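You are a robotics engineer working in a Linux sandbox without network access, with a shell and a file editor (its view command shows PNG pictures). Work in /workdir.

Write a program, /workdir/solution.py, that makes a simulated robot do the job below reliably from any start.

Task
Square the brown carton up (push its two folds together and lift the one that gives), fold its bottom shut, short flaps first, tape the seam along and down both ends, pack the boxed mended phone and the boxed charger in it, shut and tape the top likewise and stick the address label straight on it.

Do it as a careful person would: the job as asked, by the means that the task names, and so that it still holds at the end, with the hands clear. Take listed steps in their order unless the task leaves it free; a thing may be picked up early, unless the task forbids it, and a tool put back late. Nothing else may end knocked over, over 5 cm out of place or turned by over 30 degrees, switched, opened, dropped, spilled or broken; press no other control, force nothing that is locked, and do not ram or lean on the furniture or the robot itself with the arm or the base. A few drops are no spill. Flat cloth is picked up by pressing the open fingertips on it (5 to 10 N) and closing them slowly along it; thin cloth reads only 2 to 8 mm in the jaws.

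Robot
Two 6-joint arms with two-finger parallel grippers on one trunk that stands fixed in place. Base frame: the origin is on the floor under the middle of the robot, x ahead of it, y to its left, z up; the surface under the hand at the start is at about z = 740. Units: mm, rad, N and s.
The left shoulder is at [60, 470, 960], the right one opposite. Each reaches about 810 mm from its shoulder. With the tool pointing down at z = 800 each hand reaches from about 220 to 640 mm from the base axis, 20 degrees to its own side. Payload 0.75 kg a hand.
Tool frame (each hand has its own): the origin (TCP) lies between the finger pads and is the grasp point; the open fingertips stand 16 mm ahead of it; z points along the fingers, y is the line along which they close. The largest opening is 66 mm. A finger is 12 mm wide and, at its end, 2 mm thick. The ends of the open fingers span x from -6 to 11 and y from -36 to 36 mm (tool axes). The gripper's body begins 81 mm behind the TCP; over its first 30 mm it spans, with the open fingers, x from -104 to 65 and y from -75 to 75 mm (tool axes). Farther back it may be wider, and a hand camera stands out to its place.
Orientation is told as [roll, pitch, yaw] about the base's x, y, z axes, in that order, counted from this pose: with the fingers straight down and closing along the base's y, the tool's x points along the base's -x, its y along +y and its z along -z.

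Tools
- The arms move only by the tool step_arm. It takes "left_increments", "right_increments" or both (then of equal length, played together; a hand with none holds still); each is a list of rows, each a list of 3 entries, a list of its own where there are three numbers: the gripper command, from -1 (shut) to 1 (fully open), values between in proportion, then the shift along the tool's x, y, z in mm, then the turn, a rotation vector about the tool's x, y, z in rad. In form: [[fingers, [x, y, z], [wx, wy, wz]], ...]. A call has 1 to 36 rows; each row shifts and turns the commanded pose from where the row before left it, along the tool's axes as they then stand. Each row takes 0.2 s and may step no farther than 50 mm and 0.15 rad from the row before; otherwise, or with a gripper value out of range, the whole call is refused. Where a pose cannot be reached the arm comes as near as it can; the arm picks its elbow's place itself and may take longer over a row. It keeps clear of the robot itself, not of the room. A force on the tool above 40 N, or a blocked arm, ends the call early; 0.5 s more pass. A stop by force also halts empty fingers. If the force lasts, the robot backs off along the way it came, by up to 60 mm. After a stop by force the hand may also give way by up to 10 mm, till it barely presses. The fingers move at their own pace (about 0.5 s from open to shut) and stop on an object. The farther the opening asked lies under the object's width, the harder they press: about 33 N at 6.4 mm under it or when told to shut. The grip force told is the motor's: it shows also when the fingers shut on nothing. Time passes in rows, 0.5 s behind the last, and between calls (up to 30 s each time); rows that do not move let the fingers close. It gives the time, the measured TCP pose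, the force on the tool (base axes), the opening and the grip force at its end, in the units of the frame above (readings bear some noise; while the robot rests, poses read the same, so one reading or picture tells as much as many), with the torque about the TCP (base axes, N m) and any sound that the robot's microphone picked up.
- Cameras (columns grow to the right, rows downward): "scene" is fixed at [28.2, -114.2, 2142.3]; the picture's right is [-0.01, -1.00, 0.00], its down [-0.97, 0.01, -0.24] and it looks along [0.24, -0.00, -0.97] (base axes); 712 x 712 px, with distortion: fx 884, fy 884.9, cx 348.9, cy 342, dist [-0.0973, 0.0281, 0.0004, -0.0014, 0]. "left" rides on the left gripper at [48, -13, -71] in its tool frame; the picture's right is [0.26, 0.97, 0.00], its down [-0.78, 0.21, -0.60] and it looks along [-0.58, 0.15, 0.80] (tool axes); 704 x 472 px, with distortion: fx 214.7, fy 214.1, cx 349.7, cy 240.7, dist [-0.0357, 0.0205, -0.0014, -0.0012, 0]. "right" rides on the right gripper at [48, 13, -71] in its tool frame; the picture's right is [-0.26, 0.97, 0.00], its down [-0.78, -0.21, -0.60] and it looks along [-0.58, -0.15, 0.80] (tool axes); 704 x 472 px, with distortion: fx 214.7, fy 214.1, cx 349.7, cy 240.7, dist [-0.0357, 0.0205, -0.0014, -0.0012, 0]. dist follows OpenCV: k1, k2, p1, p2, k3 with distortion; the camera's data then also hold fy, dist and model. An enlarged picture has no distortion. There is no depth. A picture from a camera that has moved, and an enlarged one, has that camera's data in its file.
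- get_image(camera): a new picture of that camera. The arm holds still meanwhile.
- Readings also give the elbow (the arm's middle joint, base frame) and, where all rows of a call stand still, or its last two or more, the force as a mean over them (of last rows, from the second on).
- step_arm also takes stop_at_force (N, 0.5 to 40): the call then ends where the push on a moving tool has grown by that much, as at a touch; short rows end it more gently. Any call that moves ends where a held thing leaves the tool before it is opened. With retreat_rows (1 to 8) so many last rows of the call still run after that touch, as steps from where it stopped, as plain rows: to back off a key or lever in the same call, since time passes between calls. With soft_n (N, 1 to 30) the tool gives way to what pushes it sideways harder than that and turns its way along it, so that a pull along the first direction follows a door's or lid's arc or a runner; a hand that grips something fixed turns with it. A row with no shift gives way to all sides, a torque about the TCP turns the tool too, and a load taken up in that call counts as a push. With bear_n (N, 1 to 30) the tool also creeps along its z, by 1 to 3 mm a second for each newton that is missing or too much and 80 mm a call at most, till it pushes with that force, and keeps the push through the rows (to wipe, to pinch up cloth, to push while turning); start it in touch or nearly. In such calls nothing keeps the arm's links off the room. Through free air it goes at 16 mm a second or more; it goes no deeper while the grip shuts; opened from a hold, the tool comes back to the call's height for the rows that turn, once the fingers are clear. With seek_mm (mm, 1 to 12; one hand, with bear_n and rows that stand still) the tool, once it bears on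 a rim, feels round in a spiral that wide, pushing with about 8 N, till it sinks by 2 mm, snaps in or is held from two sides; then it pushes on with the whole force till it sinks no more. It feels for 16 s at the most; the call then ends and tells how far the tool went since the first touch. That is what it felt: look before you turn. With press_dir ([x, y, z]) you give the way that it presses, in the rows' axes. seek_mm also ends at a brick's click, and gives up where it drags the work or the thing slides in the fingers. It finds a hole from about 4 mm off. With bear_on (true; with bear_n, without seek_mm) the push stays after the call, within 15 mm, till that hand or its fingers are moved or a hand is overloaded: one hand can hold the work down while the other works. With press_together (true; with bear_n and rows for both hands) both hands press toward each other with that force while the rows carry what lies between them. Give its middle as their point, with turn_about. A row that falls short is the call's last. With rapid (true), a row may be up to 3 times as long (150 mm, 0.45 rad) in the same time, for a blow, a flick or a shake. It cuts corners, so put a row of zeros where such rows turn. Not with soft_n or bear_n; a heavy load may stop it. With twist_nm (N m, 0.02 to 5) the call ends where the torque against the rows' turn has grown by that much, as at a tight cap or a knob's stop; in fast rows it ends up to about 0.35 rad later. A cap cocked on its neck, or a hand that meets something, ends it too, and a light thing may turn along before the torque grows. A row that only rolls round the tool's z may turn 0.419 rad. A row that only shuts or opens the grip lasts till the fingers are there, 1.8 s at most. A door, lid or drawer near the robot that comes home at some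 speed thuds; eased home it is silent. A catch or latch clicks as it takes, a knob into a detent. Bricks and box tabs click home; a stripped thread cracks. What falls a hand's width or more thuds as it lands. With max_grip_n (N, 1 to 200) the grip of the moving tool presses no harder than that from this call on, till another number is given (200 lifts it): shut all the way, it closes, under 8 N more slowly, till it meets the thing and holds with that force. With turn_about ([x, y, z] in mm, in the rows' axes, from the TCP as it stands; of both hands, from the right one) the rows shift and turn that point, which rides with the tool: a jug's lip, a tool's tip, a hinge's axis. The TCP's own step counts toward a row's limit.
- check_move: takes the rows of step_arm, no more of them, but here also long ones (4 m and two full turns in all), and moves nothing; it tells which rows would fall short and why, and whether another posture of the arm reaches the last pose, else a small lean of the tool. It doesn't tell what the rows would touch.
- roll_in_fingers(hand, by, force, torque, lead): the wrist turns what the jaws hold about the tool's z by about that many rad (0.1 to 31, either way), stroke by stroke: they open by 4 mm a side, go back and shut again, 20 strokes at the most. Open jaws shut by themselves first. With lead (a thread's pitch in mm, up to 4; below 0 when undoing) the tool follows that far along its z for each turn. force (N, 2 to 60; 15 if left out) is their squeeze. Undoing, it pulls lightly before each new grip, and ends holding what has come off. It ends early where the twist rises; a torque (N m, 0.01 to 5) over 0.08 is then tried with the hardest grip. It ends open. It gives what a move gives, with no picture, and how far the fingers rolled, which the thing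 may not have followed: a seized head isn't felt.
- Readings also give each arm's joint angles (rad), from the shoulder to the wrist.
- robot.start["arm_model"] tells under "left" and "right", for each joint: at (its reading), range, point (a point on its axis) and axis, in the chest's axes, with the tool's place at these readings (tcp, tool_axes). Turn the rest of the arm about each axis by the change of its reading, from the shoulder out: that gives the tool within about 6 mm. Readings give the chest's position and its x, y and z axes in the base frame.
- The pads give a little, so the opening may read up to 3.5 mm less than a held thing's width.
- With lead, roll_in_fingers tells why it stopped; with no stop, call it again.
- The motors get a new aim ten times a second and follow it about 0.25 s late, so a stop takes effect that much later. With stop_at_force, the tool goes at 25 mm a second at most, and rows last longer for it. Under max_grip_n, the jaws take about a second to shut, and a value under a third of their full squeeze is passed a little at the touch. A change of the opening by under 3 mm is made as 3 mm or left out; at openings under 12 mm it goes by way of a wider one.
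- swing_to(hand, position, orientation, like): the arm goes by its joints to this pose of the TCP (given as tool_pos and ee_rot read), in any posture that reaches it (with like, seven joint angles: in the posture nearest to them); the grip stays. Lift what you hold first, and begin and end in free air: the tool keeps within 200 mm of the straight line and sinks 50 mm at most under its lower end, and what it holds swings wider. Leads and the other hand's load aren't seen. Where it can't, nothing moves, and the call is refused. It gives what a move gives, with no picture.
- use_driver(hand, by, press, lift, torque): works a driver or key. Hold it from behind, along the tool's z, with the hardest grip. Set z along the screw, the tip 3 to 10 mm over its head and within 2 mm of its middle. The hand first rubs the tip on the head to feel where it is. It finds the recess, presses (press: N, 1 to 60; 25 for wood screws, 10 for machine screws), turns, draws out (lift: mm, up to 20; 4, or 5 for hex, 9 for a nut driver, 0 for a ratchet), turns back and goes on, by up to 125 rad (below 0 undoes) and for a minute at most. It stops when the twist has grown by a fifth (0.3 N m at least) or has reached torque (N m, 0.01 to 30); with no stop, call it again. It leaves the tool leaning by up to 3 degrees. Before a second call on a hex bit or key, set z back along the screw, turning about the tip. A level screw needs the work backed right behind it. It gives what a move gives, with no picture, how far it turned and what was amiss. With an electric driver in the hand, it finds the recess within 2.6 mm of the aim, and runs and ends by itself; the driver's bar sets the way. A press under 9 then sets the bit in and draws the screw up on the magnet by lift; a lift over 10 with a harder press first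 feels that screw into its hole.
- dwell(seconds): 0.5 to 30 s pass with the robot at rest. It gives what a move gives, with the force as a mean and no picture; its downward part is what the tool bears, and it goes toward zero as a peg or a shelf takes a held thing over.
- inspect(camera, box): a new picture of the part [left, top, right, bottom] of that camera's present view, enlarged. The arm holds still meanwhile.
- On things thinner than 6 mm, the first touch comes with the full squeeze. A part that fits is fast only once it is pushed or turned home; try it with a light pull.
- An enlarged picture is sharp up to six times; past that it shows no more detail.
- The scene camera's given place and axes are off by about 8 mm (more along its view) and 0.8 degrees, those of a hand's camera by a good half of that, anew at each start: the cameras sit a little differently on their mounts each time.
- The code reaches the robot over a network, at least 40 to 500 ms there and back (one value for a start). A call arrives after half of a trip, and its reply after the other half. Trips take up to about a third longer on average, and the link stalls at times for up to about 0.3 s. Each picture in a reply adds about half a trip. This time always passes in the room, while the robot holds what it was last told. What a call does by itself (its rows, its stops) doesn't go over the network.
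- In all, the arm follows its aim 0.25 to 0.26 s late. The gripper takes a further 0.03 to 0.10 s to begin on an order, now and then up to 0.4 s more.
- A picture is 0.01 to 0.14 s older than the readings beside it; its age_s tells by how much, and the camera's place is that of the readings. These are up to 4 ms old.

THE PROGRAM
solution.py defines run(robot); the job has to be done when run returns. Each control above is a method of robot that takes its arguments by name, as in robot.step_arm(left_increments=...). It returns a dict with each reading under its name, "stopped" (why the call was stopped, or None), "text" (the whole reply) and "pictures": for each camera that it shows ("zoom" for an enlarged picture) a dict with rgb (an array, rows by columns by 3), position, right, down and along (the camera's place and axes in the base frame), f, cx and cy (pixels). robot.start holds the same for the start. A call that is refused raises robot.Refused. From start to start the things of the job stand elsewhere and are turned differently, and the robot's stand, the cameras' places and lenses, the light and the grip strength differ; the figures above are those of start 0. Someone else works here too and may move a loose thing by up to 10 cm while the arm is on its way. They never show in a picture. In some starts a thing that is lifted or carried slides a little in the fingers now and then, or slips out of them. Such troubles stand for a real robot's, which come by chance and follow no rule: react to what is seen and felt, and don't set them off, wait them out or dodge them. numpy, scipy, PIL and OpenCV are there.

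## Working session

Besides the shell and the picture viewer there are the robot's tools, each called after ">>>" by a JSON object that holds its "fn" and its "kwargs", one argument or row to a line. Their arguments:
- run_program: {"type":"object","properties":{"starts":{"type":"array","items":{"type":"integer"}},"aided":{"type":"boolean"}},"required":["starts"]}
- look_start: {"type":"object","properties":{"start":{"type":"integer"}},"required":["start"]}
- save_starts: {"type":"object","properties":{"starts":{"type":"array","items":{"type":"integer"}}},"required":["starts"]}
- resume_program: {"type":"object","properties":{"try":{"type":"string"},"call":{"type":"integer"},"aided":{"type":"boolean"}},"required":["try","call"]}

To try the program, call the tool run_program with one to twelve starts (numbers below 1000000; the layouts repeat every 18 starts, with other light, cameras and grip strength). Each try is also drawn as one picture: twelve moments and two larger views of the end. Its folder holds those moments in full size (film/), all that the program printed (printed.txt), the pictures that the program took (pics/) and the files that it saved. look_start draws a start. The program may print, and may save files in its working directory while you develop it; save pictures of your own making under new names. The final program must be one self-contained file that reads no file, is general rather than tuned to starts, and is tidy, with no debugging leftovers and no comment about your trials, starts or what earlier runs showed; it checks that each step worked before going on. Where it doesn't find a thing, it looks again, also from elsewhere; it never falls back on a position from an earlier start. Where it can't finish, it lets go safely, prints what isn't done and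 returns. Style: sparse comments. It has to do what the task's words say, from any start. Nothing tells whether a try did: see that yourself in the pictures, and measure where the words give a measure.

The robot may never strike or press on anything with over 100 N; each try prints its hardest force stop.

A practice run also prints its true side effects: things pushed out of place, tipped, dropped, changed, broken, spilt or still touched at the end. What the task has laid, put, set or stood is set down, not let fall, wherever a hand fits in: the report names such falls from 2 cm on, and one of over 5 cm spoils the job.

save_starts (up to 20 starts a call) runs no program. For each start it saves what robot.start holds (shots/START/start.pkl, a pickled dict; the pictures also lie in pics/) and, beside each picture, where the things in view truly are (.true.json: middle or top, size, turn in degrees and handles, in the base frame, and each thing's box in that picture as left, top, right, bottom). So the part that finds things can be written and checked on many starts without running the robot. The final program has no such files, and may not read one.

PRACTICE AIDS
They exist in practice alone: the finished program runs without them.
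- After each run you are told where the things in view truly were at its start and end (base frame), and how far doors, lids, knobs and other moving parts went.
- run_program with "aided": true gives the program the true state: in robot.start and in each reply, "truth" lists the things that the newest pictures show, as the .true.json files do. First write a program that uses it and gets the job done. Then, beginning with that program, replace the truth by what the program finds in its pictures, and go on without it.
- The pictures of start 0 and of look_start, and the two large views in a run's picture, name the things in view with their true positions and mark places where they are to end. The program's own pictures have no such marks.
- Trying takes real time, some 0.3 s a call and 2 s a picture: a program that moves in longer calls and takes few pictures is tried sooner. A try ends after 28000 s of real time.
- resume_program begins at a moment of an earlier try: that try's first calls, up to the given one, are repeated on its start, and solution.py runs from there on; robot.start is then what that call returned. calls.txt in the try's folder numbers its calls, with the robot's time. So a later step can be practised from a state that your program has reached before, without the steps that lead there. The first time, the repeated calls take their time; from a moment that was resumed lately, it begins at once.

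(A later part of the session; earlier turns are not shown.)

```bash
cd /workdir && cat src/c_things.py src/d_plan.py
```

```text
# ------------------------------------------------------------------ things

CARD, FLAP, FLAT_TOP = 3.6, 75.5, 12.6
HALF_LONG, HALF_WIDE, HALF_HIGH = 110.0, 75.0, 50.5
RIM_UPRIGHT = TABLE + 2 * HALF_HIGH + 1.5
RIM_ON_FLAPS = TABLE + 2 * HALF_HIGH + FLAP
FLOOR = TABLE + 8
ITEMS = {'charger': vec(85, 50, 30), 'phone': vec(140, 45, 50)}
LABEL, LABEL_HEIGHT = vec(115, 76.5), 75.0

# The gun's axes: from the handle's end towards the head, towards the roll, and off the side plate.
ROLLER, ROLL, GRASP, GUN_MIDDLE = vec(295, -33.5, 0), vec(190, 26, 0), vec(112, 0, 0), vec(153.5, 17, 0)
GUN_WEIGHT = 4.3

Frame = namedtuple('Frame', 'p R')
SQUARE_HOLD = Frame(-DOWN @ GRASP, DOWN)


class Placed:
    """A carton's place on the table: u runs along its long walls, v across them."""

    @property
    def u(self):
        return heading(self.az)

    @property
    def v(self):
        return heading(self.az + 90)

    def at(self, along, aside=0, up=0):
        return vec(self.x, self.y, self.level + up) + self.u * along + self.v * aside

    def towards(self, goal, t):
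        x, y, az = (1 - t) * vec(*self[:3]) + t * vec(*goal[:3])
        return self._replace(x=x, y=y, az=az)

    def off(self, other):
        return max(np.hypot(self.x - other.x, self.y - other.y), 2 * abs(wrap(self.az - other.az, 180)))


class Lying(Placed, namedtuple('Lying', 'x y az angle')):
    """On the long wall whose middle is at x, y; the walls' angle is 2 when flat and 90 when square."""
    level = TABLE

    def facing(self, _):
        return self

    def fold(self, angle):
        c, s = cos_sin(angle)
        return self.at(HALF_LONG + 2 * HALF_WIDE * c, 0, 2 * HALF_WIDE * s)

    def hull(self):
        c, s = np.multiply(cos_sin(self.angle), HALF_WIDE)
        return Box(self.at(c, 0, s + 2), turn(Z, self.az), vec(HALF_LONG + abs(c) + CARD * s / HALF_WIDE, HALF_HIGH + FLAP, s + CARD))


class Standing(Placed, namedtuple('Standing', 'x y az level shorts longs skew', defaults=((0, 0), (0, 0), 0))):
    """On end, with the rim at level; the upper flaps' angles (-u, +u and -v, +v) are 0 upright and 90 shut."""

    def facing(self, az):
        """The same carton, with u taken the way that lies nearer to az."""
        order = 1 if abs(wrap(self.az - az)) <= 90 else -1
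        return self._replace(az=az + wrap(self.az - az, 180), shorts=self.shorts[::order], longs=self.longs[::order])

    def hull(self):
        top = self.level + max(CARD, FLAP * cos_sin(min(self.shorts + self.longs, key=abs))[0] + 2)
        splay = max(0, -FLAP * cos_sin(min(self.longs))[1])
        return flat_box(self.x, self.y, self.az, 2 * (HALF_LONG + CARD), 2 * (HALF_WIDE + CARD + splay), top)


def gun_boxes(gun):
    return {'gun': Box(gun.p + gun.R @ vec(153.5, -15, 0), gun.R, vec(153.5, 31, 29)),
            'roll': Box(gun.p + gun.R @ ROLL, gun.R, vec(48, 53, 29))}


def gun_balls(held=SQUARE_HOLD):
    roll = [(*ROLL + heading(a) * 36 + Z * z, 21) for a in range(0, 360, 45) for z in (-13, 13)]
    head = [(s, t, z, 18) for s, t in ((262, -8), (293, -30)) for z in (-14, 14)]
    balls = np.array([(s, 0, 0, 16) for s in (10, 35, 60, 85)] + roll + head, float)
    return np.c_[held.p + balls[:, :3] @ held.R.T, balls[:, 3]]


def box_balls(held, half):
    radius = half[1:].max()
    return np.array([(*held.p + held.R[:, 0] * s, radius * 1.2) for s in np.linspace(-1, 1, 5) * (half[0] - radius / 2)])


def feeder_box(label):
    return flat_box(*(label.p + label.R[:, 0] * 26)[:2], azimuth(label.R[:, 0]), 118, 120, TABLE + LABEL_HEIGHT)


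def outline(box, spacing=30):
    """Points along a box's edges, as balls without a radius."""
    points = []
    for k in range(3):
        t = np.linspace(-1, 1, int(2 * box.half[k] / spacing) + 2)
        points += [np.roll(np.c_[t, np.full((len(t), 2), corner)], k, 1) for corner in product((-1, 1), repeat=2)]
    points = box.centre + np.vstack(points) * box.half @ box.R.T
    return np.c_[points, np.zeros(len(points))]


# -------------------------------------------------------------- hand poses

def held_pose(origin, axes, held, grip=None, push=ZERO):
    """The hand's pose that gives a held thing this place and these axes."""
    R = axes @ held.R.T
    return Pose(origin - R @ held.p, R, grip, push)


def drag_poses(flat, grasp, height=0, force=0):
    """Both hands' fingertips on the flat carton; grasp tells how the left hand leans and is turned."""
    az, tilt, mount = grasp
    return (tip(flat.at(-80, 0, 9 + height), hand(lean(heading(az), tilt), heading(az), X * mount), -1.0, -Z * force),
            tip(flat.at(170, 0, FLAT_TOP + height), hand(lean(Y, 12), Y, X), -1.0, -Z * force))


def fold_poses(flat, angle, squeeze, left_lean, right_lean, mount):
    """The left fingertip on the table behind one fold, a right finger's pad against the other."""
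    u = flat.u
    R = hand(lean(-u, right_lean), u, flat.v)
    pad = flat.fold(angle) + Z * np.interp(angle, (22, 60), (5, -1)) - u * (0.6 * squeeze - 2)
    return (tip(flat.at(0.4 * squeeze - HALF_LONG - 2), hand(lean(u, left_lean), u, flat.v * mount), -1.0),
            tip(pad + R[:, 1] * 33, R, 1.0))


# Walls' angle, how much closer than the folds the hands are sent, and the hands' leans.
RAISING = [(7, 28, 28, 12), (14, 28, 28, 14), (22, 24, 28, 16), (30, 20, 28, 16), (40, 14, 28, 16),
           (50, 10, 30, 16), (60, 7, 33, 15), (70, 6, 38, 14), (80, 5, 42, 13), (88, 5, 45, 12)]


def top_pose(flat, angle, press, tilt=-20, grip=-0.6):
    """The right fingertips on the upper long wall."""
    R, gap = hand(lean(flat.u, tilt), flat.u, flat.v), 33 * (grip + 1)
    height = 2 * CARD - press + max(0, gap * R[2, 1])
    return tip(flat.fold(angle) - flat.u * 67 + Z * height - R[:, 1] * gap / 2, R, grip)


def clamp_poses(middle, axis, half, gap, back, closing, tilt):
    """Both hands' fingertips against two opposite walls; the left hand pushes along the axis."""
    c, s = cos_sin(tilt)
    return tuple(tip(middle - d * (half + CARD + gap + 6 * abs(s)), hand(d * c - back[0] * s, closing, back[1]), 0.3)
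                 for d in (axis, -axis))


def carrying(pose, keys, hover, leave):
    """A way for both hands, with the carton's hull: hover, close in, clamp, carry, let go and leave."""
    (angle, height, t), (last_angle, last_height, last_t) = keys[0], keys[-1]
    return zip(*[pose(angle, height + rise, t, gap) for rise, gap in (hover, (0, hover[1]), (0, 10))],
               *[pose(*key, -6) for key in keys],
               *[pose(last_angle, last_height + rise, last_t, gap) for rise, gap in ((0, 10), leave)])


def carried(start, goal, t, height):
    x, y = (1 - t) * start[:2] + t * vec(goal.x, goal.y)
    return vec(x, y, TABLE + height)


def standing_way(tube, goal):
    """The tube, clamped by its end walls and tipped so that its bottom comes up."""
    def pose(angle, height, t, gap):
        R = turn(Z, tube.az + t * (goal.az - tube.az)) @ turn(X, -angle)
        middle = carried(tube.at(HALF_WIDE * cos_sin(tube.angle)[0]), goal, t, height)
        back = R @ unit(Z - Y)
        return (clamp_poses(middle + R @ vec(0, -15, 25), R[:, 0], HALF_LONG, gap, (back, back), R @ (Y + Z), 10),
                Box(middle, R, vec(HALF_LONG + CARD, HALF_HIGH + FLAP, HALF_WIDE + CARD)))
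    return carrying(pose, [(0, 78.6, 0), (0, 100, 0), (15, 135, 0.1), (30, 155, 0.3), (45, 165, 0.5), (60, 165, 0.7),
                           (75, 160, 0.9), (90, 140, 1), (90, 126, 1)], (40, 30), (30, 40))


def flipping_way(carton, goal):
    """The carton, clamped by its long walls and rolled over."""
    def pose(angle, height, t, gap):
        R = turn(Z, carton.az + t * (goal.az - carton.az)) @ turn(Y, -angle)
        middle, up = carried(carton.at(0), goal, t, height), R[:, 2]
        return (clamp_poses(middle - up * 5, -R[:, 1], HALF_WIDE, gap, (up, -up), R[:, 0], 12 - 24 * angle / 180),
                Box(middle - up * 36, R, vec(HALF_LONG + CARD, HALF_WIDE + CARD, 90)))
    return carrying(pose, [(0, 126, 0), (0, 150, 0), (0, 195, 0), (15, 200, 0.1), (30, 200, 0.2), (45, 200, 0.3), (90, 190, 0.6),
                           (135, 165, 0.9), (160, 125, 1), (180, 69, 1), (180, 54, 1)], (40, 20), (40, 25))


def shifting_way(carton, goal):
    """The carton, clamped high on two walls and set down elsewhere."""
    def pose(_, height, t, gap):
        now = carton.towards(goal, t)
        axis, half = (now.u, HALF_LONG) if goal.az < -45 else (-now.v, HALF_WIDE)
        return clamp_poses(now.at(0, 0, height - 20), axis, half, gap, (Z, -Z), across(axis), 22), now.hull()
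    return carrying(pose, [(0, 0, 0), (0, 12, 0), (0, 12, 1), (0, 0, 1)], (40, 25), (40, 25))


def short_poses(carton, angle, radius=40, off=0):
    c, s = cos_sin(angle)
    tilt = np.interp(angle, [0, 90, 120, 150, 170], [32, 18, 12, 2, 0])
    return tuple(tip(carton.at(0, 20, -CARD) + out * HALF_LONG + (Z * c - out * s) * radius + (out * c + Z * s) * (4 + off),
                     hand(lean(-out, tilt) + carton.v * 0.18, carton.u, carton.v), -1.0) for out in (-carton.u, carton.u))


def long_poses(carton, angle, radius=46, off=0):
    c, s = cos_sin(angle)
    return tuple(tip(carton.at(0) + out * HALF_WIDE + (Z * c - out * s) * radius + (out * c + Z * s) * (5 + off),
                     hand(lean(-out, 42), carton.v, carton.u), -1.0) for out in (carton.v, -carton.v))


def splay_poses(carton, aside, up, tilt):
    return tuple(tip(carton.at(0, 0, up) + out * aside, hand(lean(-out, tilt), carton.u, out), 0.3)
                 for out in (carton.v, -carton.v))


SPLAYING = [(60, 120, 25), (44, 90, 25), (44, 52, 25), (62, 52, 22), (89, 53, 12), (107, 45, 8), (118, 35, 8),
            (107, 45, 8), (89, 53, 12), (70, 95, 25)]


def swivel_pose(carton, goal, flap, mount, t, height=0, grip=-1.0, along=0):
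    """A long flap (0: -v, 1: +v) pinched to drag the carton round to the goal: hand pose and its hull."""
    now = carton.towards(goal, t)
    out = now.v * (2 * flap - 1)
    c, s = cos_sin(carton.longs[flap])
    up = Z * c - out * s
    point = now.at(along) + out * (HALF_WIDE + CARD / 2) + up * (50 + height)
    return tip(point, hand(-up, out, across(out) * mount), grip), now.hull()


def item_grasp(item, way_round, tilt, roll):
    """From above across the item's width: the hand's pose, and the item's place in that hand."""
    axes = turn(Z, azimuth(item.R[:, 0]) + way_round) @ turn(X, roll)
    pose = tip(item.centre + axes @ vec(10, 0, item.half[2] - 16), axes @ hand(lean(X, tilt), Y, X), 1.0)
    return pose, Frame(pose.R.T @ (item.centre - pose.p), pose.R.T @ axes)


def hold_pose(carton, height=0, force=0, aside=False):
    """Two left fingertips on the long flaps: astride the seam, or beside it to let the roller by."""
    d = heading(carton.az + (-85 if aside else -42))
    point = carton.at(-20, 54, 7 + height) if aside else carton.at(-45, 0, 7 + height)
    return tip(point, hand(lean(d, 45), across(d), Z), 1.0, -(Z + carton.u * 0.15 * aside) * force)


def lift_way(gun, held=SQUARE_HOLD):
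    """Rolls the gun up on its head, since it would swing in the fingers if it were lifted flat."""
    way = []
    for roll, pitch, yaw, *shift in [(0, 0, 0), (0, 6, 0), (15, 14, 0), (30, 20, -4), (45, 24, -8), (55, 26, -12), (62, 28, -16),
                                     (65, 30, -20, -20, 10, 35), (80, 50, -25, -70, 60, 100), (90, 75, -25, -110, 130, 170)]:
        axes = gun.R @ turn(Z, yaw) @ turn(Y, pitch) @ turn(X, roll)
        low = 29 * abs(axes[2, 2]) + 12 * norm(axes[2, :2])
        roller = vec(*(gun.p + gun.R @ ROLLER)[:2], TABLE + low) + vec(*shift or ZERO)
        way.append(held_pose(roller - axes @ ROLLER, axes, held))
    return way


def roller_pose(carton, held, along, up, tilt, wring=0, push=ZERO, yaw=0):
    """The roller on the seam's line, with the gun hanging in the seam's plane; the hand is wrung on beyond that."""
    s = lean(carton.u, tilt)
    axes = turn(Z, yaw) @ np.c_[s, np.cross(-carton.v, s), -carton.v]
    pose = held_pose(carton.at(along, 0, up) - axes @ ROLLER, axes, held, -1.0, push)
    return pose._replace(R=turn(axes[:, 2], wring) @ pose.R)


TAPING = [(138, -25, 0), (138, -52, 0), (124, -52, 0, -20), (124, 24, 0), (30, 16, 3), (-50, 16, 16), (-108, 17, 22), (-122, 17, 45),
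          (-133, 3, 62), (-134, -16, 63), (-124, -48, 56, 15), (-125, -49, 38, 15), (-142, -40, 40), (-150, 40, 40), (-100, 80, 20)]


def label_pose(centre, long_axis, skew, depth, height, pitch, grip=None):
    """The fingers one above the other at the label's free end, and turned by skew against it."""
    d = turn(Z, skew) @ long_axis
    c, s = cos_sin(pitch)
    return tip(centre - long_axis * (LABEL[0] / 2 - 15) + d * (depth - 15) + Z * height, hand(d * c - Z * s, Z, across(d)), grip)


def dab_pose(carton, along, aside, height, force=0):
    return tip(carton.at(along, aside, 8 + height), hand(lean(carton.v, 25), carton.u, Z), -0.2, -Z * force)


# ---------------------------------------------------------------- planning

Layout = namedtuple('Layout', 'flat items gun label boxes front clutter')
Spots = namedtuple('Spots', 'flat stood bottom taped flipped pack top')
SPLAYED, SHUT, LABEL_ASIDE, LABEL_SKEWS = (-20, -20), (90, 90), 28, (0, -10, -20)
PLAIN_GRASPS = [(0, 12, 0), (180, 12, 0)]
ALL_GRASPS = [(way_round, tilt, roll) for tilt, roll, way_round in product((12, 25, 38), (0, -12, 12), (0, 180))]
PREFERRED = Spots(Lying(365, -120, -90, 2), Standing(380, -110, -90, RIM_ON_FLAPS), Standing(375, -150, 2, RIM_ON_FLAPS),
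                  Standing(375, -150, 2, RIM_ON_FLAPS, SHUT, SHUT), Standing(380, -110, 0, RIM_UPRIGHT),
                  Standing(340, 0, -90, RIM_UPRIGHT, longs=SPLAYED), Standing(385, -150, 1, RIM_UPRIGHT))


def shortfall(value, wanted, unit_):
    return (np.maximum(wanted - value, 0) / unit_) ** 2


class Planner:
    """Chooses where on the table each stage is done, so that the hands reach it and keep off things."""

    def __init__(self, rig, layout):
        self.arm, self.layout = rig.arm, layout
        self.boxes = dict(layout.boxes, platform=PLATFORM, **gun_boxes(layout.gun))
        self.swept, self.room = [], None

    def way(self, side, way, load=None, skip=(), more=(), room=20):
        """The cost of a hand's way: little room in the joints, or little room to things."""
        arm = self.arm[side]
        q = max(arm.along(way), key=lambda q: joint_margin(q).min())
        balls = arm.balls(q, way[0].grip, load).reshape(-1, 4)
        self.swept.append(balls)
        boxes = [box for name, box in self.boxes.items() if name not in skip] + list(more)
        return shortfall(joint_margin(q).min(), 0.25, 0.08) + shortfall(gaps_to(boxes, balls), room, 8).sum()

    def ways(self, pairs):
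        return sum(self.way(side, way) for side, way in zip(SIDES, zip(*pairs)))

    def bodies(self, hulls):
        balls = np.vstack([outline(hull) for hull in hulls])
        self.swept.append(balls)
        return shortfall(gaps_to(self.boxes.values(), balls), 20, 6).sum()

    def rests(self, carton, overhang):
        near = outline(carton.hull(), 999)[:, 0].min()
        return self.bodies([carton.hull()]) + shortfall(near, self.layout.front - overhang, 8)

    def choose(self, options, cost):
        """The cheapest option, with a liking for the early ones, and its cost."""
        mark = len(self.swept)
        best = options[np.argmin([cost(option) + 0.3 * k for k, option in enumerate(options)])]
        del self.swept[mark:]
        return best, cost(best)

    def drag_grasp(self, flat, goal):
        return self.choose([(az, tilt, mount) for tilt, az, mount in product((33, 45), (-70, -50, -90), (1, -1))],
                           lambda grasp: self.ways([drag_poses(flat.towards(goal, t), grasp) for t in (0, 0.5, 1)]))

    def fold_mount(self, flat):
        return self.choose((1, -1), lambda mount: self.ways([fold_poses(flat, *k, mount) for k in [(2, -20, 28, 12)] + RAISING[3::3]]))

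    def swivel_mount(self, side, carton, goal, flap):
        return self.choose((1, -1), lambda mount: self.way(side, [swivel_pose(carton, goal, flap, mount, t, 60 * (t in (0, 1)))[0]
                                                                  for t in np.linspace(0, 1, 5)]))

    def label_skew(self, carton):
        label, place = self.layout.label, carton.at(0, LABEL_ASIDE, CARD)
        costs = [self.way('left', [label_pose(label.p, label.R[:, 0], skew, *k, 0) for k in ((-30, 50, 30), (15, 0, 15))], skip=['feeder'])
                 + self.way('left', [label_pose(place, carton.u, skew, *k, 24, -0.6) for k in ((15, 70), (15, 5), (-30, 30))])
                 + abs(skew) / 40 for skew in LABEL_SKEWS]
        return LABEL_SKEWS[np.argmin(costs)], min(costs)

    def squaring(self, flat):
        slide = [self.layout.flat.towards(flat, t) for t in (0.5, 1)]
        return (self.fold_mount(flat)[1] + self.rests(flat, 35) + self.bodies([k.hull() for k in slide]) / 4
                + self.way('right', [top_pose(flat, 100, 10, 12, 1), top_pose(flat, 100, 10, 12), top_pose(flat, 131, 8)]))

    def standing(self, flat, stood):
        poses, hulls = standing_way(flat._replace(angle=90), stood)
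        return self.ways(poses) + self.bodies(hulls[3:-2:2])

    def shorts(self, carton):
        return self.ways([short_poses(carton, *k) for k in ((0, 60, 35), (0, -12, 20), (90,), (170,))]) + self.rests(carton, 10)

    def swivel(self, side, carton, goal, flap):
        hulls = [swivel_pose(carton, goal, flap, 1, t)[1] for t in np.linspace(0, 1, 7)[1:-1]]
        near = min(outline(hull, 999)[:, 0].min() for hull in hulls)
        return self.swivel_mount(side, carton, goal, flap)[1] + self.bodies(hulls) + shortfall(near, self.layout.front - 25, 8)

    def sealing(self, carton):
        way = [roller_pose(carton, SQUARE_HOLD, *k, yaw=-1) for k in TAPING]
        stretch = max(norm((pose.p - SHOULDER['right'])[:2]) for pose in way)
        return (self.ways([long_poses(carton, *k) for k in ((-20, 55, 45), (0, -12, 20), (90,))]) + self.rests(carton, 0)
                + self.way('left', [hold_pose(carton, 58), hold_pose(carton), hold_pose(carton, aside=True)])
                + self.way('right', way, gun_balls(), skip=('gun', 'roll')) + shortfall(-stretch, -585, 12))

    def flipping(self, taped, flipped):
        poses, hulls = flipping_way(taped, flipped)
        return (self.ways(poses) + self.bodies(hulls[3:-2:2]) + self.rests(flipped._replace(longs=SPLAYED), 10)
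                + self.ways([splay_poses(flipped, *k) for k in SPLAYING[::3]]))

    def packing(self, carton):
        way = [item_grasp(Box(carton.at(*k), turn(Z, carton.az + 90), ITEMS['phone'] / 2), *PLAIN_GRASPS[0])[0]
               for k in ((-18, 0, 115), (38, 0, -70))]
        return (self.shorts(carton) + self.way('left', way, skip=ITEMS)
                + sum(self.grasp(name, self.boxes[name], carton.hull())[1] for name in ITEMS if name in self.boxes))

    def labelling(self, carton):
        return self.sealing(carton) + self.label_skew(carton)[1] + self.way('right', [dab_pose(carton, a, LABEL_ASIDE, 40) for a in (-40, 40)])

    def packed(self, stage):
        """A stage's cost when the items no longer lie on the table."""
        def cost(*spots):
            boxes, self.boxes = self.boxes, {name: box for name, box in self.boxes.items() if name not in ITEMS}
            total, self.boxes = stage(*spots), boxes
            return total
        return cost

    def stages(self):
        """Each stage's cost, with the spots that it depends on."""
        return [(self.squaring, 0), (self.standing, 0, 1), (self.shorts, 1), (lambda a, b: self.swivel('right', a, b, 0), 1, 2),
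                (self.sealing, 2), (lambda a, b: a.off(b) / 20, 2, 3), (self.flipping, 3, 4),
                (lambda a, b: self.swivel('left', a._replace(longs=SPLAYED), b.facing(90), 1), 4, 5),
                (self.packing, 5), (self.packed(lambda a, b: self.swivel('left', a.facing(90), b, 1)), 5, 6),
                (self.packed(self.labelling), 6)]

    def improve(self, spots, steps, span):
        spots, known = list(spots), {}

        def cost(k, spot):
            trial = spots[:k] + [spot] + spots[k + 1:]
            total = (spot.off(PREFERRED[k]) / 100) ** 2 + ((spot.az - PREFERRED[k].az) / 15) ** 2
            for i, (stage, *needs) in enumerate(self.stages()):
                if k in needs:
                    key = (i, *[trial[n] for n in needs])
                    if key not in known:
                        known[key] = stage(*key[1:])
                    total += known[key]
            self.swept.clear()
            return total

        for step, k in product(steps, range(len(spots))):
            spot, offsets = spots[k], np.arange(-span, span + 1) * step
            spot = min([spot._replace(x=spot.x + dx, y=spot.y + dy) for dx in (0, step, -step) for dy in offsets], key=lambda s: cost(k, s))
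            spots[k] = min([spot._replace(az=spot.az + d) for d in (0, 2.5, -2.5)], key=lambda s: cost(k, s))
        return Spots(*spots)

    def grasp(self, name, item, hull, options=PLAIN_GRASPS):
        def cost(option):
            pose = item_grasp(item, *option)[0]
            return (self.way('left', [moved(pose, Z * 70), pose], skip=[name], more=[hull], room=10)
                    + 0.5 * (1 + pose.R[:, 0] @ heading(-20)))
        return self.choose(options, cost)

    def parking(self, name, item, carton):
        """Where an item is out of the work's way; where it lies, if that will do."""
        others = [box for other, box in self.boxes.items() if other != name]
        if gaps_to([item], self.room)[0] > 12 and self.grasp(name, item, carton.hull())[1] < 3:
            return item
        best = np.inf, None
        places = [item._replace(centre=vec(x, y, item.centre[2]), R=turn(Z, az))
                  for x, y, az in product(range(210, 560, 15), range(60, 480, 15), (0, -30, -60, -90, 30, 60))]
        for place in sorted(places, key=lambda place: norm(place.centre - item.centre)):
            cost = norm(place.centre - item.centre) / 100
            if cost > best[0]:
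                break
            needs = [place._replace(half=half) for half in (place.half + 5, vec(25, 50, place.half[2]))]
            if gaps_to(needs, self.layout.clutter).min() > 2:
                cost += shortfall(gaps_to(others, np.vstack([outline(box, 15) for box in needs])), 15, 6).sum()
                if cost < best[0]:
                    cost += shortfall(gaps_to([place], self.room)[0], 20, 12)
                if cost < best[0]:
                    best = min(best, (cost + self.grasp(name, place, carton.hull())[1], place), key=lambda k: k[0])
        if best[1] is None:
            raise Failed(f'no room to set the {name} aside')
        return best[1]

    def arrange(self):
        """The carton's spots, and the items' places meanwhile."""
        spots = self.improve(self.improve(PREFERRED, (40, 40), 4), (20, 20, 10), 1)
        for stage, *needs in self.stages()[:9]:
            stage(*[spots[n] for n in needs])
        room = np.vstack(self.swept)
        self.room = room[room[:, 2] - room[:, 3] < TABLE + 80]
        for name in ('phone', 'charger'):
            self.boxes[name] = self.parking(name, self.layout.items[name], spots.pack)
        spots = self.improve(spots, (10, 10, 10), 1)
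        return spots, {name: self.boxes.pop(name) for name in ITEMS}
```

```bash
cd /workdir && cat src/e_fit.py src/f_sight.py
```

```text
# ----------------------------------------------- fitting shapes to pictures

CORNERS = np.array(list(product((-1, 1), repeat=3)))
EDGES = np.array([(i, j) for i in range(8) for j in range(i) if i ^ j in (1, 2, 4)])

FAINT = 0.012

Shape = namedtuple('Shape', 'boxes lines', defaults=(np.zeros((0, 2, 3)),))
Fit = namedtuple('Fit', 'x score count')


def segments(shape):
    return np.vstack([shape.lines] + [(box.centre + CORNERS * box.half @ box.R.T)[EDGES] for box in shape.boxes])


def polyline(points):
    return np.stack([points[:-1], points[1:]], 1)


def arc(centre, R, radius, count, first=0, last=360):
    return polyline(centre + np.array([heading(a) for a in np.linspace(first, last, count + 1)]) * radius @ R.T)


def hidden(points, eye, boxes, balls=()):
    """Which points lie behind boxes or balls."""
    out = np.zeros(points.shape[:-1], bool)
    for box in boxes:
        t = np.array([side * (box.half - 0.4) - (points - box.centre) @ box.R for side in (-1, 1)]) / ((eye - points) @ box.R + 1e-9)
        out |= np.maximum(t.min(0).max(-1), 0) < np.minimum(t.max(0).min(-1), 1)
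    rays, far = unit(points - eye), norm(points - eye)
    for *centre, radius in balls:
        along = rays @ (centre - eye)
        out |= norm(centre - eye) ** 2 - along ** 2 + (along - np.clip(along, 0, far)) ** 2 < radius ** 2
    return out


def tones(rgb):
    """Brightness and two colour differences, all independent of the light's strength."""
    r, g, b = np.moveaxis(np.log(cv2.GaussianBlur(rgb.astype(np.float32), (0, 0), 0.7) + 15), -1, 0)
    return np.dstack([(r + g + b) / 3, 2 * (r - g), 1.2 * (g - b)])


def sample(image, pixels):
    flat = pixels.reshape(-1, 2).astype(np.float32)
    padded = np.vstack([flat, np.zeros((-len(flat) % 1000, 2), np.float32)]).reshape(-1, 1000, 2)
    values = cv2.remap(image, padded, None, cv2.INTER_LINEAR).reshape(padded.shape[0] * 1000, -1)
    return values[:len(flat)].reshape(pixels.shape[:-1] + (-1,))


class Edges:
    """The edges in a view, but for those behind the given boxes and balls."""

    def __init__(self, view, boxes=(), balls=()):
        self.view, self.image = view, tones(view.rgb)
        self.boxes, self.balls = list(boxes), [ball for ball in balls if norm(ball[:3] - view.c) > ball[3] + 5]

    def sees(self, points, boxes=()):
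        return self.view.inside(self.view.project(points), 4) & ~hidden(points, self.view.c, self.boxes + list(boxes), self.balls)

    def at(self, points):
        return sample(self.image, self.view.project(points))

    def pieces(self, shape, length):
        """The shape's edges in short pieces: the segment and the stretch of it for each one that is in view."""
        lines = segments(shape)
        counts = np.round(norm(lines[:, 1] - lines[:, 0]) / length + 0.1).astype(int)
        index = np.repeat(np.arange(len(lines)), counts)
        t = (np.concatenate([np.arange(n) for n in counts])[:, None] + np.linspace(0.1, 0.9, 9)) / counts[index, None]
        points = on_lines(lines, index, t[:, ::4])
        pixels = self.view.project(points)
        seen = self.sees(points, shape.boxes).all(1) & (norm(pixels[:, 2] - pixels[:, 0]) > 4)
        if len(shape.boxes) > 1:
            seen &= (gaps_to(shape.boxes, np.c_[points[:, 1], np.zeros(len(t))][:, None]) < 0.5).sum(1) < 2
        return index[seen], t[seen]

    def peaks(self, pixels, normals, reach):
        """Offsets and strengths of the edges that run along each piece."""
        offsets = np.arange(-16, 17)
        profile = sample(self.image, pixels[:, :, None] + normals[:, None, None] * offsets[:, None]).mean(1)
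        slope = norm(profile[:, 2:] - profile[:, :-2]) / 2
        before, here, after = slope[:, :-2], slope[:, 1:-1], slope[:, 2:]
        faint = FAINT ** 2 + (3 * np.percentile(slope, 30, axis=1, keepdims=True)) ** 2
        strength = (here > before) * (here >= after) * (abs(offsets[2:-2]) <= reach) * here ** 2 / (here ** 2 + faint)
        places = offsets[2:-2] + np.clip((after - before) / (4 * here - 2 * after - 2 * before + 1e-9), -0.5, 0.5)
        best = np.argsort(-strength, 1)[:, :8]
        return np.take_along_axis(places, best, 1), np.take_along_axis(strength, best, 1)

    def linearised(self, shapes, reach, length):
        """Per piece: how it shifts from the first shape to the others, and the edges near it."""
        index, t = self.pieces(shapes[0], length)
        if not len(index):
            return None
        pixels = self.view.project(on_lines(segments(shapes[0]), index, t))
        normals = unit(pixels[:, -1] - pixels[:, 0]) @ [[0, 1], [-1, 0]]
        shifts = [((self.view.project(on_lines(segments(shape), index, t[:, 4:5]))[:, 0] - pixels[:, 4]) * normals).sum(1)
                  for shape in shapes[1:]]
        return np.array(shifts).reshape(-1, len(index)).T, *self.peaks(pixels, normals, reach)

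    def directions(self, centre):
        """Each pixel's nearby edges as a vector of twice their angle; none where a level is hidden."""
        scale, level = self.view.f[0] / norm(self.view.c - centre), grid(centre, 450, 6)
        dy, dx = np.gradient(cv2.GaussianBlur(self.image, (0, 0), 1), axis=(0, 1))
        energy = cv2.GaussianBlur((dx * dx + dy * dy).sum(-1), (0, 0), 3) + (FAINT / 2) ** 2
        for pixel in self.view.project(level[hidden(level, self.view.c, self.boxes, self.balls)]).astype(int):
            cv2.circle(energy, pixel.tolist(), int(16 * scale + 1), 1e9, -1)
        return cv2.GaussianBlur(np.dstack([(dx * dx - dy * dy).sum(-1), 2 * (dx * dy).sum(-1)]) / energy[..., None], (0, 0), 2.5 * scale)


def on_lines(lines, index, t):
    return lines[index, None, 0] + (lines[index, None, 1] - lines[index, None, 0]) * t[..., None]


def refine(pictures, shape, x, spread, rounds=((14, 2.5), (8, 1.5), (5, 0.9)), length=12, guess=None):
    """The parameters near x at which the shape's edges best lie on those of the pictures."""
    random, spread = np.random.default_rng(0), vec(*spread)
    x, guess = vec(*x), vec(*x if guess is None else guess)
    for reach, width in rounds:
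        shapes = [shape(*x + dx) for dx in np.vstack([0 * x, np.diag(spread * 0.05)])]
        parts = [part for picture in pictures for part in [picture.linearised(shapes, reach, length)] if part]
        if not parts:
            return Fit(x, 0, 0)
        J, places, strengths = map(np.vstack, zip(*parts))
        grid = np.arange(-4 * reach - 4, 4 * reach + 5) / 4
        table = (strengths[..., None] * np.exp(-0.5 * ((grid - places[..., None]) / width) ** 2)).max(1)
        table[:, [0, -1]] = 0

        def support(steps):
            columns = np.clip(np.rint((steps @ J.T / 0.05 - grid[0]) * 4).astype(int), 0, len(grid) - 1)
            return table[np.arange(len(J)), columns].sum(-1)

        step, scatter = 0 * x, np.eye(len(x)) * min(1, reach / 10) ** 2
        for _ in range(9):
            steps = np.vstack([step, random.multivariate_normal(step, scatter, 500)])
            gain = support(steps) - 0.5 * ((steps + (x - guess) / spread) ** 2).sum(1)
            best = steps[np.argsort(-gain)[:40]]
            step, scatter = best[0], np.cov(best.T) * 1.2 + np.eye(len(x)) * 1e-5
        x = x + step * spread
    return Fit(x, support(step) / (len(J) + 6), len(J))


def grid(centre, reach, step=5, axes=np.eye(3)):
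    """Level points around a centre, as far as reach along the first two axes."""
    i, j = np.meshgrid(*[np.arange(-(k // step), k // step + 1) * step for k in np.broadcast_to(reach, 2)], indexing='ij')
    return centre + i[..., None] * axes[:, 0] + j[..., None] * axes[:, 1]


def search(picture, shape, places, azimuths, count=4):
    """The likeliest x, y and azimuth for a shape that keeps its form."""
    view, centre = picture.view, np.median(places, 0)
    field = picture.directions(centre)
    found = []
    for az in azimuths:
        placed = shape(*centre[:2], az)
        index, t = picture.pieces(placed, 12)
        if len(index) > 10:
            ends = on_lines(segments(placed), index, t[:, 3:6:2])[::len(index) // 100 + 1]
            dx, dy = unit(np.diff(view.project(ends), axis=1)[:, 0]).T
            along = sample(field, view.project(ends.mean(1) + (places - centre)[:, None])) * np.c_[dy * dy - dx * dx, -2 * dx * dy]
            scores = along.sum(2).mean(1)
            found += [(scores[k], *places[k, :2], az) for k in np.argsort(-scores)[:25]]
    out = []
    for _, *x in sorted(found, reverse=True):
        if len(out) < count and all(norm((vec(*x) - other) * (1, 1, 1.5)) > 18 for other in out):
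            out.append(x)
    return out


# ------------------------------------------------------------------- sight

def carton_boxes(middle, u, v, angle, upper, lower):
    """Walls and flaps as slabs; the flaps' angles go -u, +u, -v, +v."""
    up, boxes = np.cross(u, v), []
    w = u * cos_sin(angle)[0] + v * cos_sin(angle)[1]
    side = np.cross(w, up)
    walls = [(u * HALF_LONG * s, side * s, w, HALF_WIDE, CARD) for s in (-1, 1)] + [(w * HALF_WIDE * s, v * s, u, HALF_LONG, 0) for s in (-1, 1)]
    for (offset, out, along, half, drop), *angles in zip(walls, upper, lower):
        centre = middle + offset + out * CARD / 2
        boxes.append(Box(centre, np.array([along, out, up]).T, vec(half + 1.5, CARD / 2, HALF_HIGH - drop)))
        for end, (c, s) in zip((up, -up), map(cos_sin, angles)):
            d = end * c - out * s
            boxes.append(Box(centre + end * (HALF_HIGH - drop) + d * 38, np.array([along, out * c + end * s, d]).T,
                             vec(half - 3, CARD / 2, 38)))
    return boxes


def lying_shape(carton):
    c, s = np.multiply(cos_sin(carton.angle), HALF_WIDE)
    return Shape(carton_boxes(carton.at(c, 0, CARD + s), carton.u, Z, carton.angle, [0] * 4, [0] * 4))


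def standing_shape(carton):
    tape = [Box(carton.at(0, 0, 3.2), turn(Z, carton.az), vec(HALF_LONG, 24, 0.6))] * (carton.longs == SHUT)
    return Shape(tape + carton_boxes(carton.at(0, 0, -HALF_HIGH), carton.u, carton.v, 90 - carton.skew,
                                     carton.shorts + carton.longs, [90 * (carton.level == RIM_UPRIGHT)] * 4))


def rims(gun, *arcs):
    return np.vstack([arc(gun.p + gun.R @ (centre + Z * z), gun.R, *rest) for centre, z, *rest in arcs])


def gun_shape(gun):
    return Shape([Box(gun.p + gun.R @ vec(65.7, 0.5, 0), gun.R, vec(64.5, 10.8, 16.5))],
                 rims(gun, (ROLL, 25, 54.5, 24), (ROLL, 25, 38.4, 18), (ROLL, 25, 36.8, 18), (ROLL, 28, 14.5, 8), (ROLLER, 27, 12.5, 7)))


def held_gun_shape(gun):
    """What the camera of the hand that holds it makes out."""
    gun = gun._replace(p=gun.p + gun.R @ SEEN_AHEAD)
    return Shape([], np.vstack([rectangle(gun.p + gun.R @ vec(64, 0, 13.4), *(gun.R[:, :2] * (64, 11)).T),
                                rims(gun, (ROLL, 24, 54.7, 12, 175, 365), (ROLL, 24, 37.8, 10, 175, 365),
                                     (ROLL, 28.6, 14.4, 5, 175, 365), (ROLLER, 25.6, 12.3, 4, -100, 100))]))


def rectangle(centre, along, aside):
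    return polyline(centre + vec((1, 1), (1, -1), (-1, -1), (-1, 1), (1, 1)) @ [along, aside])


def label_lines(label):
    return rectangle(label.p, *(label.R[:, :2] * LABEL / 2).T)


def hanging_label_shape(arm, skew, along, aside, twist, droop, roll):
    up = arm.R[:, 1] * np.sign(arm.R[2, 1])
    d = turn(up, twist - skew) @ arm.R[:, 2]
    side = turn(d, roll) @ np.cross(up, d)
    spine = [arm.p + arm.R[:, 2] * TIP + d * (along - 15) + side * aside]
    for bend in (0, 0.45, 0.75, 0.92, 1):
        spine.append(spine[-1] + turn(side, droop * bend) @ d * LABEL[0] / 5)
    left, right = (spine + side * LABEL[1] * k for k in (0.5, -0.5))
    return Shape([], polyline(np.vstack([left, right[::-1], left[:1]])))


def feeder_shape(label):
    return Shape([], np.vstack([label_lines(label), rectangle(label.p + label.R @ vec(30, 0, -2), *(label.R[:, :2] * (54.5, 59.3)).T)[[0, 1, 3]]]))


def leaflet_shape(leaflet):
    return Shape([], rectangle(leaflet.p + leaflet.R[:, 2] * 152.5, leaflet.R[:, 1] * 211, leaflet.R[:, 2] * 152.5))


# x holds a thing's x, y and azimuth and what else gives its shape; make turns these into the thing.
Model = namedtuple('Model', 'name make shape x spread level')


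def carton_model(carton):
    if isinstance(carton, Lying):
        return Model('carton', Lying, lying_shape, carton, (6, 6, 2, 4), carton.hull().centre[2])

    def make(x, y, az, skew, *flaps):
        return Standing(x, y, az, carton.level, flaps[:2] or SHUT, flaps[2:] or SHUT, skew)
    loose = (carton.shorts + carton.longs) * (carton.longs != SHUT)
    return Model('carton', make, standing_shape, (*carton[:3], carton.skew, *loose), [6, 6, 2, 2] + [6] * len(loose), carton.level)


def item_model(name, half, place):
    def make(x, y, az):
        return Box(vec(x, y, TABLE + half[2]), turn(Z, az), half)
    return Model(name, make, lambda box: Shape([box]), place, (5, 5, 3), TABLE + 2 * half[2])


def gun_model(place):
    def make(x, y, az):
        return Frame(vec(x, y, TABLE + 29) - turn(Z, az) @ ROLL, turn(Z, az))
    return Model('gun', make, gun_shape, place, (5, 5, 2), TABLE + 54)


def label_model(place, height, shape):
    return Model('label', lambda x, y, az: Frame(vec(x, y, height), turn(Z, az)), shape, place, (5, 5, 2), height)


def feeder_model(place):
    return label_model(place, TABLE + LABEL_HEIGHT, feeder_shape)


def leaflet_model(place):
    def make(x, y, az):
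        return Frame(vec(x, y, TABLE), turn(Z, az) @ turn(Y, 29))
    return Model('leaflet', make, leaflet_shape, place, (6, 6, 2), TABLE + 60)


def placing(p, R):
    return (*p[:2], azimuth(R[:, 0]))


def fitted(model, pictures, x=None, **options):
    return refine(pictures, lambda *x: model.shape(model.make(*x)), model.x if x is None else x, model.spread, **options)


# A thing's tones less the table's, weighted like this, exceed 1.
COLOURS = {'phone': vec(0, -1.5, -1.5), 'charger': vec(0, -3, 3), 'gun': vec(0, 2, -2)}
OWN_BOXES = {'gun': ('gun', 'roll'), 'label': ('feeder',)}
SURE, LIKELY = 0.55, 0.36
SEEN_AHEAD = vec(5.5, 0, 0)


class Sight:
    """Finds things in pictures, and sees how the work has come out."""

    def __init__(self, rig):
        self.rig, self.eyes = rig, Eyes(rig)
        self.table, self.found, self.doubted = {}, {}, {}
        self.last = self.near = None

    def edges(self, view, *names):
        """A view's edges, with the arms and all but the named things in the way."""
        skip = [box for name in names for box in OWN_BOXES.get(name, [name])]
        return Edges(view, [box for name, box in dict(self.rig.boxes, carton=self.rig.hull).items() if name not in skip],
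                     np.vstack([arm.balls(arm.q) for arm in self.rig.arm.values()]))

    def close_up(self, model, x, whole=None):
        points = segments(model.shape(model.make(*x))).reshape(-1, 3)
        self.near = self.edges(self.eyes.zoom((points.min(0) + points.max(0)) / 2, 250, whole), model.name)
        return self.near

    def glance(self, camera, *names):
        picture = self.edges(self.eyes.picture(camera), *names)
        points = grid(vec(410, -130, TABLE), (110, 280), 10)
        if picture.sees(points).sum() > 100 or camera not in self.table:
            self.table[camera] = np.median(picture.at(points[picture.sees(points)]), 0)
        return picture

    def glances(self, model):
        """The scene camera's view, and then a hand's from above one place after another."""
        yield self.glance('scene', model.name)
        for x, y in [model.x[:2]] + [(400, y) for y in (250, 20, -230, -480)]:
            side, point = SIDES[int(y < 0)], vec(np.clip(x, 300, 600), y, TABLE)
            out = heading(azimuth(point - SHOULDER[side]))
            along = lean(out, np.interp(norm(point - SHOULDER[side]), (450, 750), (5, 35)))
            with suppress(Failed):
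                self.rig.park(SIDES[side == 'left'])
                self.rig.enter(side, [Pose(point - along * 270, hand(along, across(out), out), 1.0)])
                yield self.glance(side, model.name)

    def colour(self, name, picture, points):
        """How strongly the thing's colour shows around each point of a grid."""
        return cv2.blur((picture.at(points) - self.table[picture.view.camera]) @ COLOURS[name] * picture.sees(points), (5, 5))

    def patches(self, model, picture, reach):
        """Sets of places within reach where the thing may be: where its colour is, if it has one."""
        points = grid(vec(*model.x[:2], model.level), reach)
        if model.name not in COLOURS:
            return [points.reshape(-1, 3)]
        colour = self.colour(model.name, picture, points)
        mask = cv2.dilate((colour > max(1, 0.65 * colour.max())).astype(np.uint8), np.ones((7, 7)))
        _, labels, stats, _ = cv2.connectedComponentsWithStats(mask)
        return [points[labels == k] for k in 1 + np.argsort(-stats[1:, 4])[:6]]

    def find(self, models, reach, turns):
        """The thing as one of its models has it: where it is expected, or else wherever it is seen."""
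        fit = fitted(models[0], [self.close_up(models[0], models[0].x)])
        if fit.score > SURE:
            return self.keep(models[0], fit)
        for picture in self.glances(models[0]):
            found = []
            for model in models:
                def shape(*x):
                    return model.shape(model.make(*x, *model.x[3:]))
                starts = [x for places in self.patches(model, picture, reach) for x in search(picture, shape, places, model.x[2] + turns)]
                found += [(fitted(model, [picture], (*x, *model.x[3:])), model) for x in [model.x[:3]] + starts]
            found = sorted(found, key=lambda k: -k[0].score)[:3]
            near = self.close_up(found[0][1], found[0][0].x, picture.view)
            fit, model = max([(fitted(model, [near], fit.x), model) for fit, model in found], key=lambda k: k[0].score)
            if fit.score > LIKELY:
                return self.keep(model, fit)
        raise Failed(f'the {model.name} was not found')

    def keep(self, model, fit):
        self.found[model.name] = model._replace(x=fit.x), fit.score
        return model.make(*fit.x)

    def survey(self):
        rig = self.rig
        self.eyes.calibrate()
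        self.glance('scene')
        leaflet = self.find([leaflet_model((650, -200, 0))], (180, 220), np.arange(-12, 13, 2))
        rig.boxes['leaflet'] = Box(leaflet.p + leaflet.R @ vec(22, 0, 153), leaflet.R, vec(24, 212, 154))
        label = self.label(Frame(vec(550, 150, TABLE), np.eye(3)))
        rig.boxes['feeder'] = feeder_box(label)
        fixed = dict(rig.boxes)
        items = {name: self.item(name, Box(vec(400, 150, TABLE), np.eye(3), size / 2)) for name, size in ITEMS.items()}
        gun = self.gun(Frame(vec(250, -500, TABLE), np.eye(3)))
        rig.boxes.update(items, **gun_boxes(gun))
        flat = self.last = self.find([carton_model(Lying(400, -100, -90, 2))], (190, 220), np.arange(-39, 40, 3))
        rig.park()
        return Layout(flat, items, gun, label, fixed, *self.bare_table(items))

    def bare_table(self, items):
        """The table's front edge, and the points where it is not seen to be bare."""
        picture, points = self.glance('scene'), grid(vec(400, 100, TABLE), (300, 500))
        tone = picture.at(points) - self.table['scene']
        taken = ~picture.sees(points) | (tone[..., 0] < -0.25) & (tone[..., 1] + tone[..., 2] < -0.25) | (tone[..., 0] < -0.8)
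        taken &= ~hidden(points, picture.view.c, [box._replace(half=box.half + 5) for box in items.values()])
        taken = cv2.morphologyEx(taken.astype(np.uint8), cv2.MORPH_OPEN, np.ones((3, 3))) > 0
        clutter = points[::3, ::3][taken[::3, ::3]]
        return np.median(points[taken.argmin(0), 0, 0]), np.c_[clutter, np.zeros(len(clutter))]

    def carton(self, guess):
        """The carton, which is near the guess unless a step has left it as it was before."""
        lying = isinstance(self.last, Lying)
        states = [guess, self.last] + ([self.last._replace(angle=30)] if lying else [])
        carton = self.find([carton_model(state) for state in dict.fromkeys(states)], 130, np.arange(-48, 49, 4))
        model = carton_model(carton)
        best = fitted(model, [self.near])
        hinges = [(0, 45, 93)] * 2 + [(-20, 0, 25, 53)] * 2
        for k, angles in [(3, range(2, 115, 16))] if isinstance(carton, Lying) else zip(range(4, len(best.x)), hinges):
            for angle in angles:
                if abs(best.x[k] - angle) > 15:
                    other = fitted(model, [self.near], np.r_[best.x[:k], angle, best.x[k + 1:]], rounds=((8, 1.5), (5, 0.9)))
                    best = other if other.score > best.score + 0.03 else best
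        self.last = self.keep(model, best)
        return self.last

    def item(self, name, guess):
        length, width, height = ITEMS[name] / 2
        halves = sorted([vec(length, width, height), vec(length, height, width)], key=lambda half: norm(half - guess.half))
        return self.find([item_model(name, half, placing(*guess[:2])) for half in halves], (350, 600), np.arange(0, 180, 6))

    def gun(self, guess):
        return self.find([gun_model(placing(guess.p + guess.R @ ROLL, guess.R))], (350, 450), np.arange(0, 360, 3))

    def label(self, guess):
        return self.find([feeder_model(placing(*guess))], (200, 300), np.arange(-50, 51, 5))

    def confirm(self, name, *sides):
        """Fails if the thing is no longer seen where it was found, unless that doubt has just proved idle."""
        model, score = self.found[name]
        if norm(self.doubted.pop(name, np.inf) - model.x[:2]) < 5:
            return
        for camera in ('scene',) + sides:
            fit = fitted(model, [self.close_up(model, model.x) if camera == 'scene' else self.edges(self.eyes.picture(camera), name)])
            if fit.score > min(0.5, 0.8 * score) and norm(fit.x[:2] - model.x[:2]) < 7:
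                return
        self.doubted[name] = model.x[:2]
        raise Failed(f'the {name} may have been moved')

    def in_hand(self, side, held, shape, spread):
        """A held thing's frame in the tool's axes, as that hand's camera sees it."""
        arm, view = self.rig.arm[side], self.eyes.picture(side)
        coarse, fine = Edges(view.reduced(4)), Edges(view.reduced(2))

        def make(*x):
            R = from_rotvec(np.radians(x[3:]))
            return Frame(R @ held.p + x[:3], R @ held.R)

        def seen(*x):
            p, R = make(*x)
            return shape(Frame(arm.p + arm.R @ p, arm.R @ R))

        best = Fit(np.zeros(6), 0.2, 0)
        for dx, dz, pitch in product((0, -12, 12), (0, 12), (0, -10, 10)):
            start = vec(dx, 0, dz, 0, pitch, 0)
            x = refine([coarse], seen, start, spread, rounds=((10, 1.5), (5, 0.8)), length=10).x
            fit = refine([fine], seen, x, spread, rounds=((6, 1.2), (4, 0.8)), length=7, guess=start)
            best = fit if fit.score > best.score + 0.03 else best
        return make(*best.x * (1, 0, 1, 0, 1, spread[5] > 2))

    def held_item(self, held, half):
        return self.in_hand('left', held, lambda item: Shape([Box(*item, half - 0.5)]), (6, 2, 6, 1, 5, 1))

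    def held_gun(self, held):
        return self.in_hand('right', held, held_gun_shape, (6, 2, 6, 1, 4, 5))

    def held_label(self, skew):
        """How far the label has slid along and aside in the left fingers, and has turned there."""
        arm = self.rig.arm['left']
        picture = Edges(self.eyes.zoom(arm.p + arm.R[:, 2] * 50, 170))
        fit = max([refine([picture], lambda *x: hanging_label_shape(arm, skew, *x), (along, aside, twist, 23, -1), (5, 5, 4, 4, 1.5))
                   for along, aside, twist in product((2, 12), (0, -10, 10), (-1, -11, 9))], key=lambda fit: fit.score)
        return fit.x[:3] if fit.score > 0.45 else None

    def inside(self, name, carton):
        picture = Edges(self.near.view, standing_shape(carton).boxes)
        points = grid(vec(carton.x, carton.y, FLOOR + ITEMS[name][2]), (105, 70), 5, turn(Z, carton.az))
        tone = picture.at(points[picture.sees(points)])
        return ((tone - np.median(tone, 0)) @ COLOURS[name] > 0.7).sum() * 25 > 0.3 * ITEMS[name][:2].prod()

    def taped(self, carton):
        """Whether the seam differs in tone from the card beside it all along."""
        tone = self.near.at(grid(carton.at(0, 0, CARD), (100, 45), 5, turn(Z, carton.az)))[::4]
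        return norm(np.median(tone[:, 6:13], 1) - np.median(tone[:, [0, 1, 2, -3, -2, -1]], 1)).min() > 0.06

    def label_at(self, centre, az):
        """The azimuth of a label that lies near there, if one does."""
        model = label_model((*centre[:2], az), centre[2], lambda label: Shape([], label_lines(label)))
        picture = self.close_up(model, model.x)
        starts = search(picture, lambda *x: model.shape(model.make(*x)), grid(centre, 30, 3).reshape(-1, 3), az + np.arange(-21, 22, 3))
        fit = max([fitted(model, [picture], x) for x in [model.x] + starts], key=lambda fit: fit.score)
        return fit.x[2] if fit.score > 0.5 else None
```

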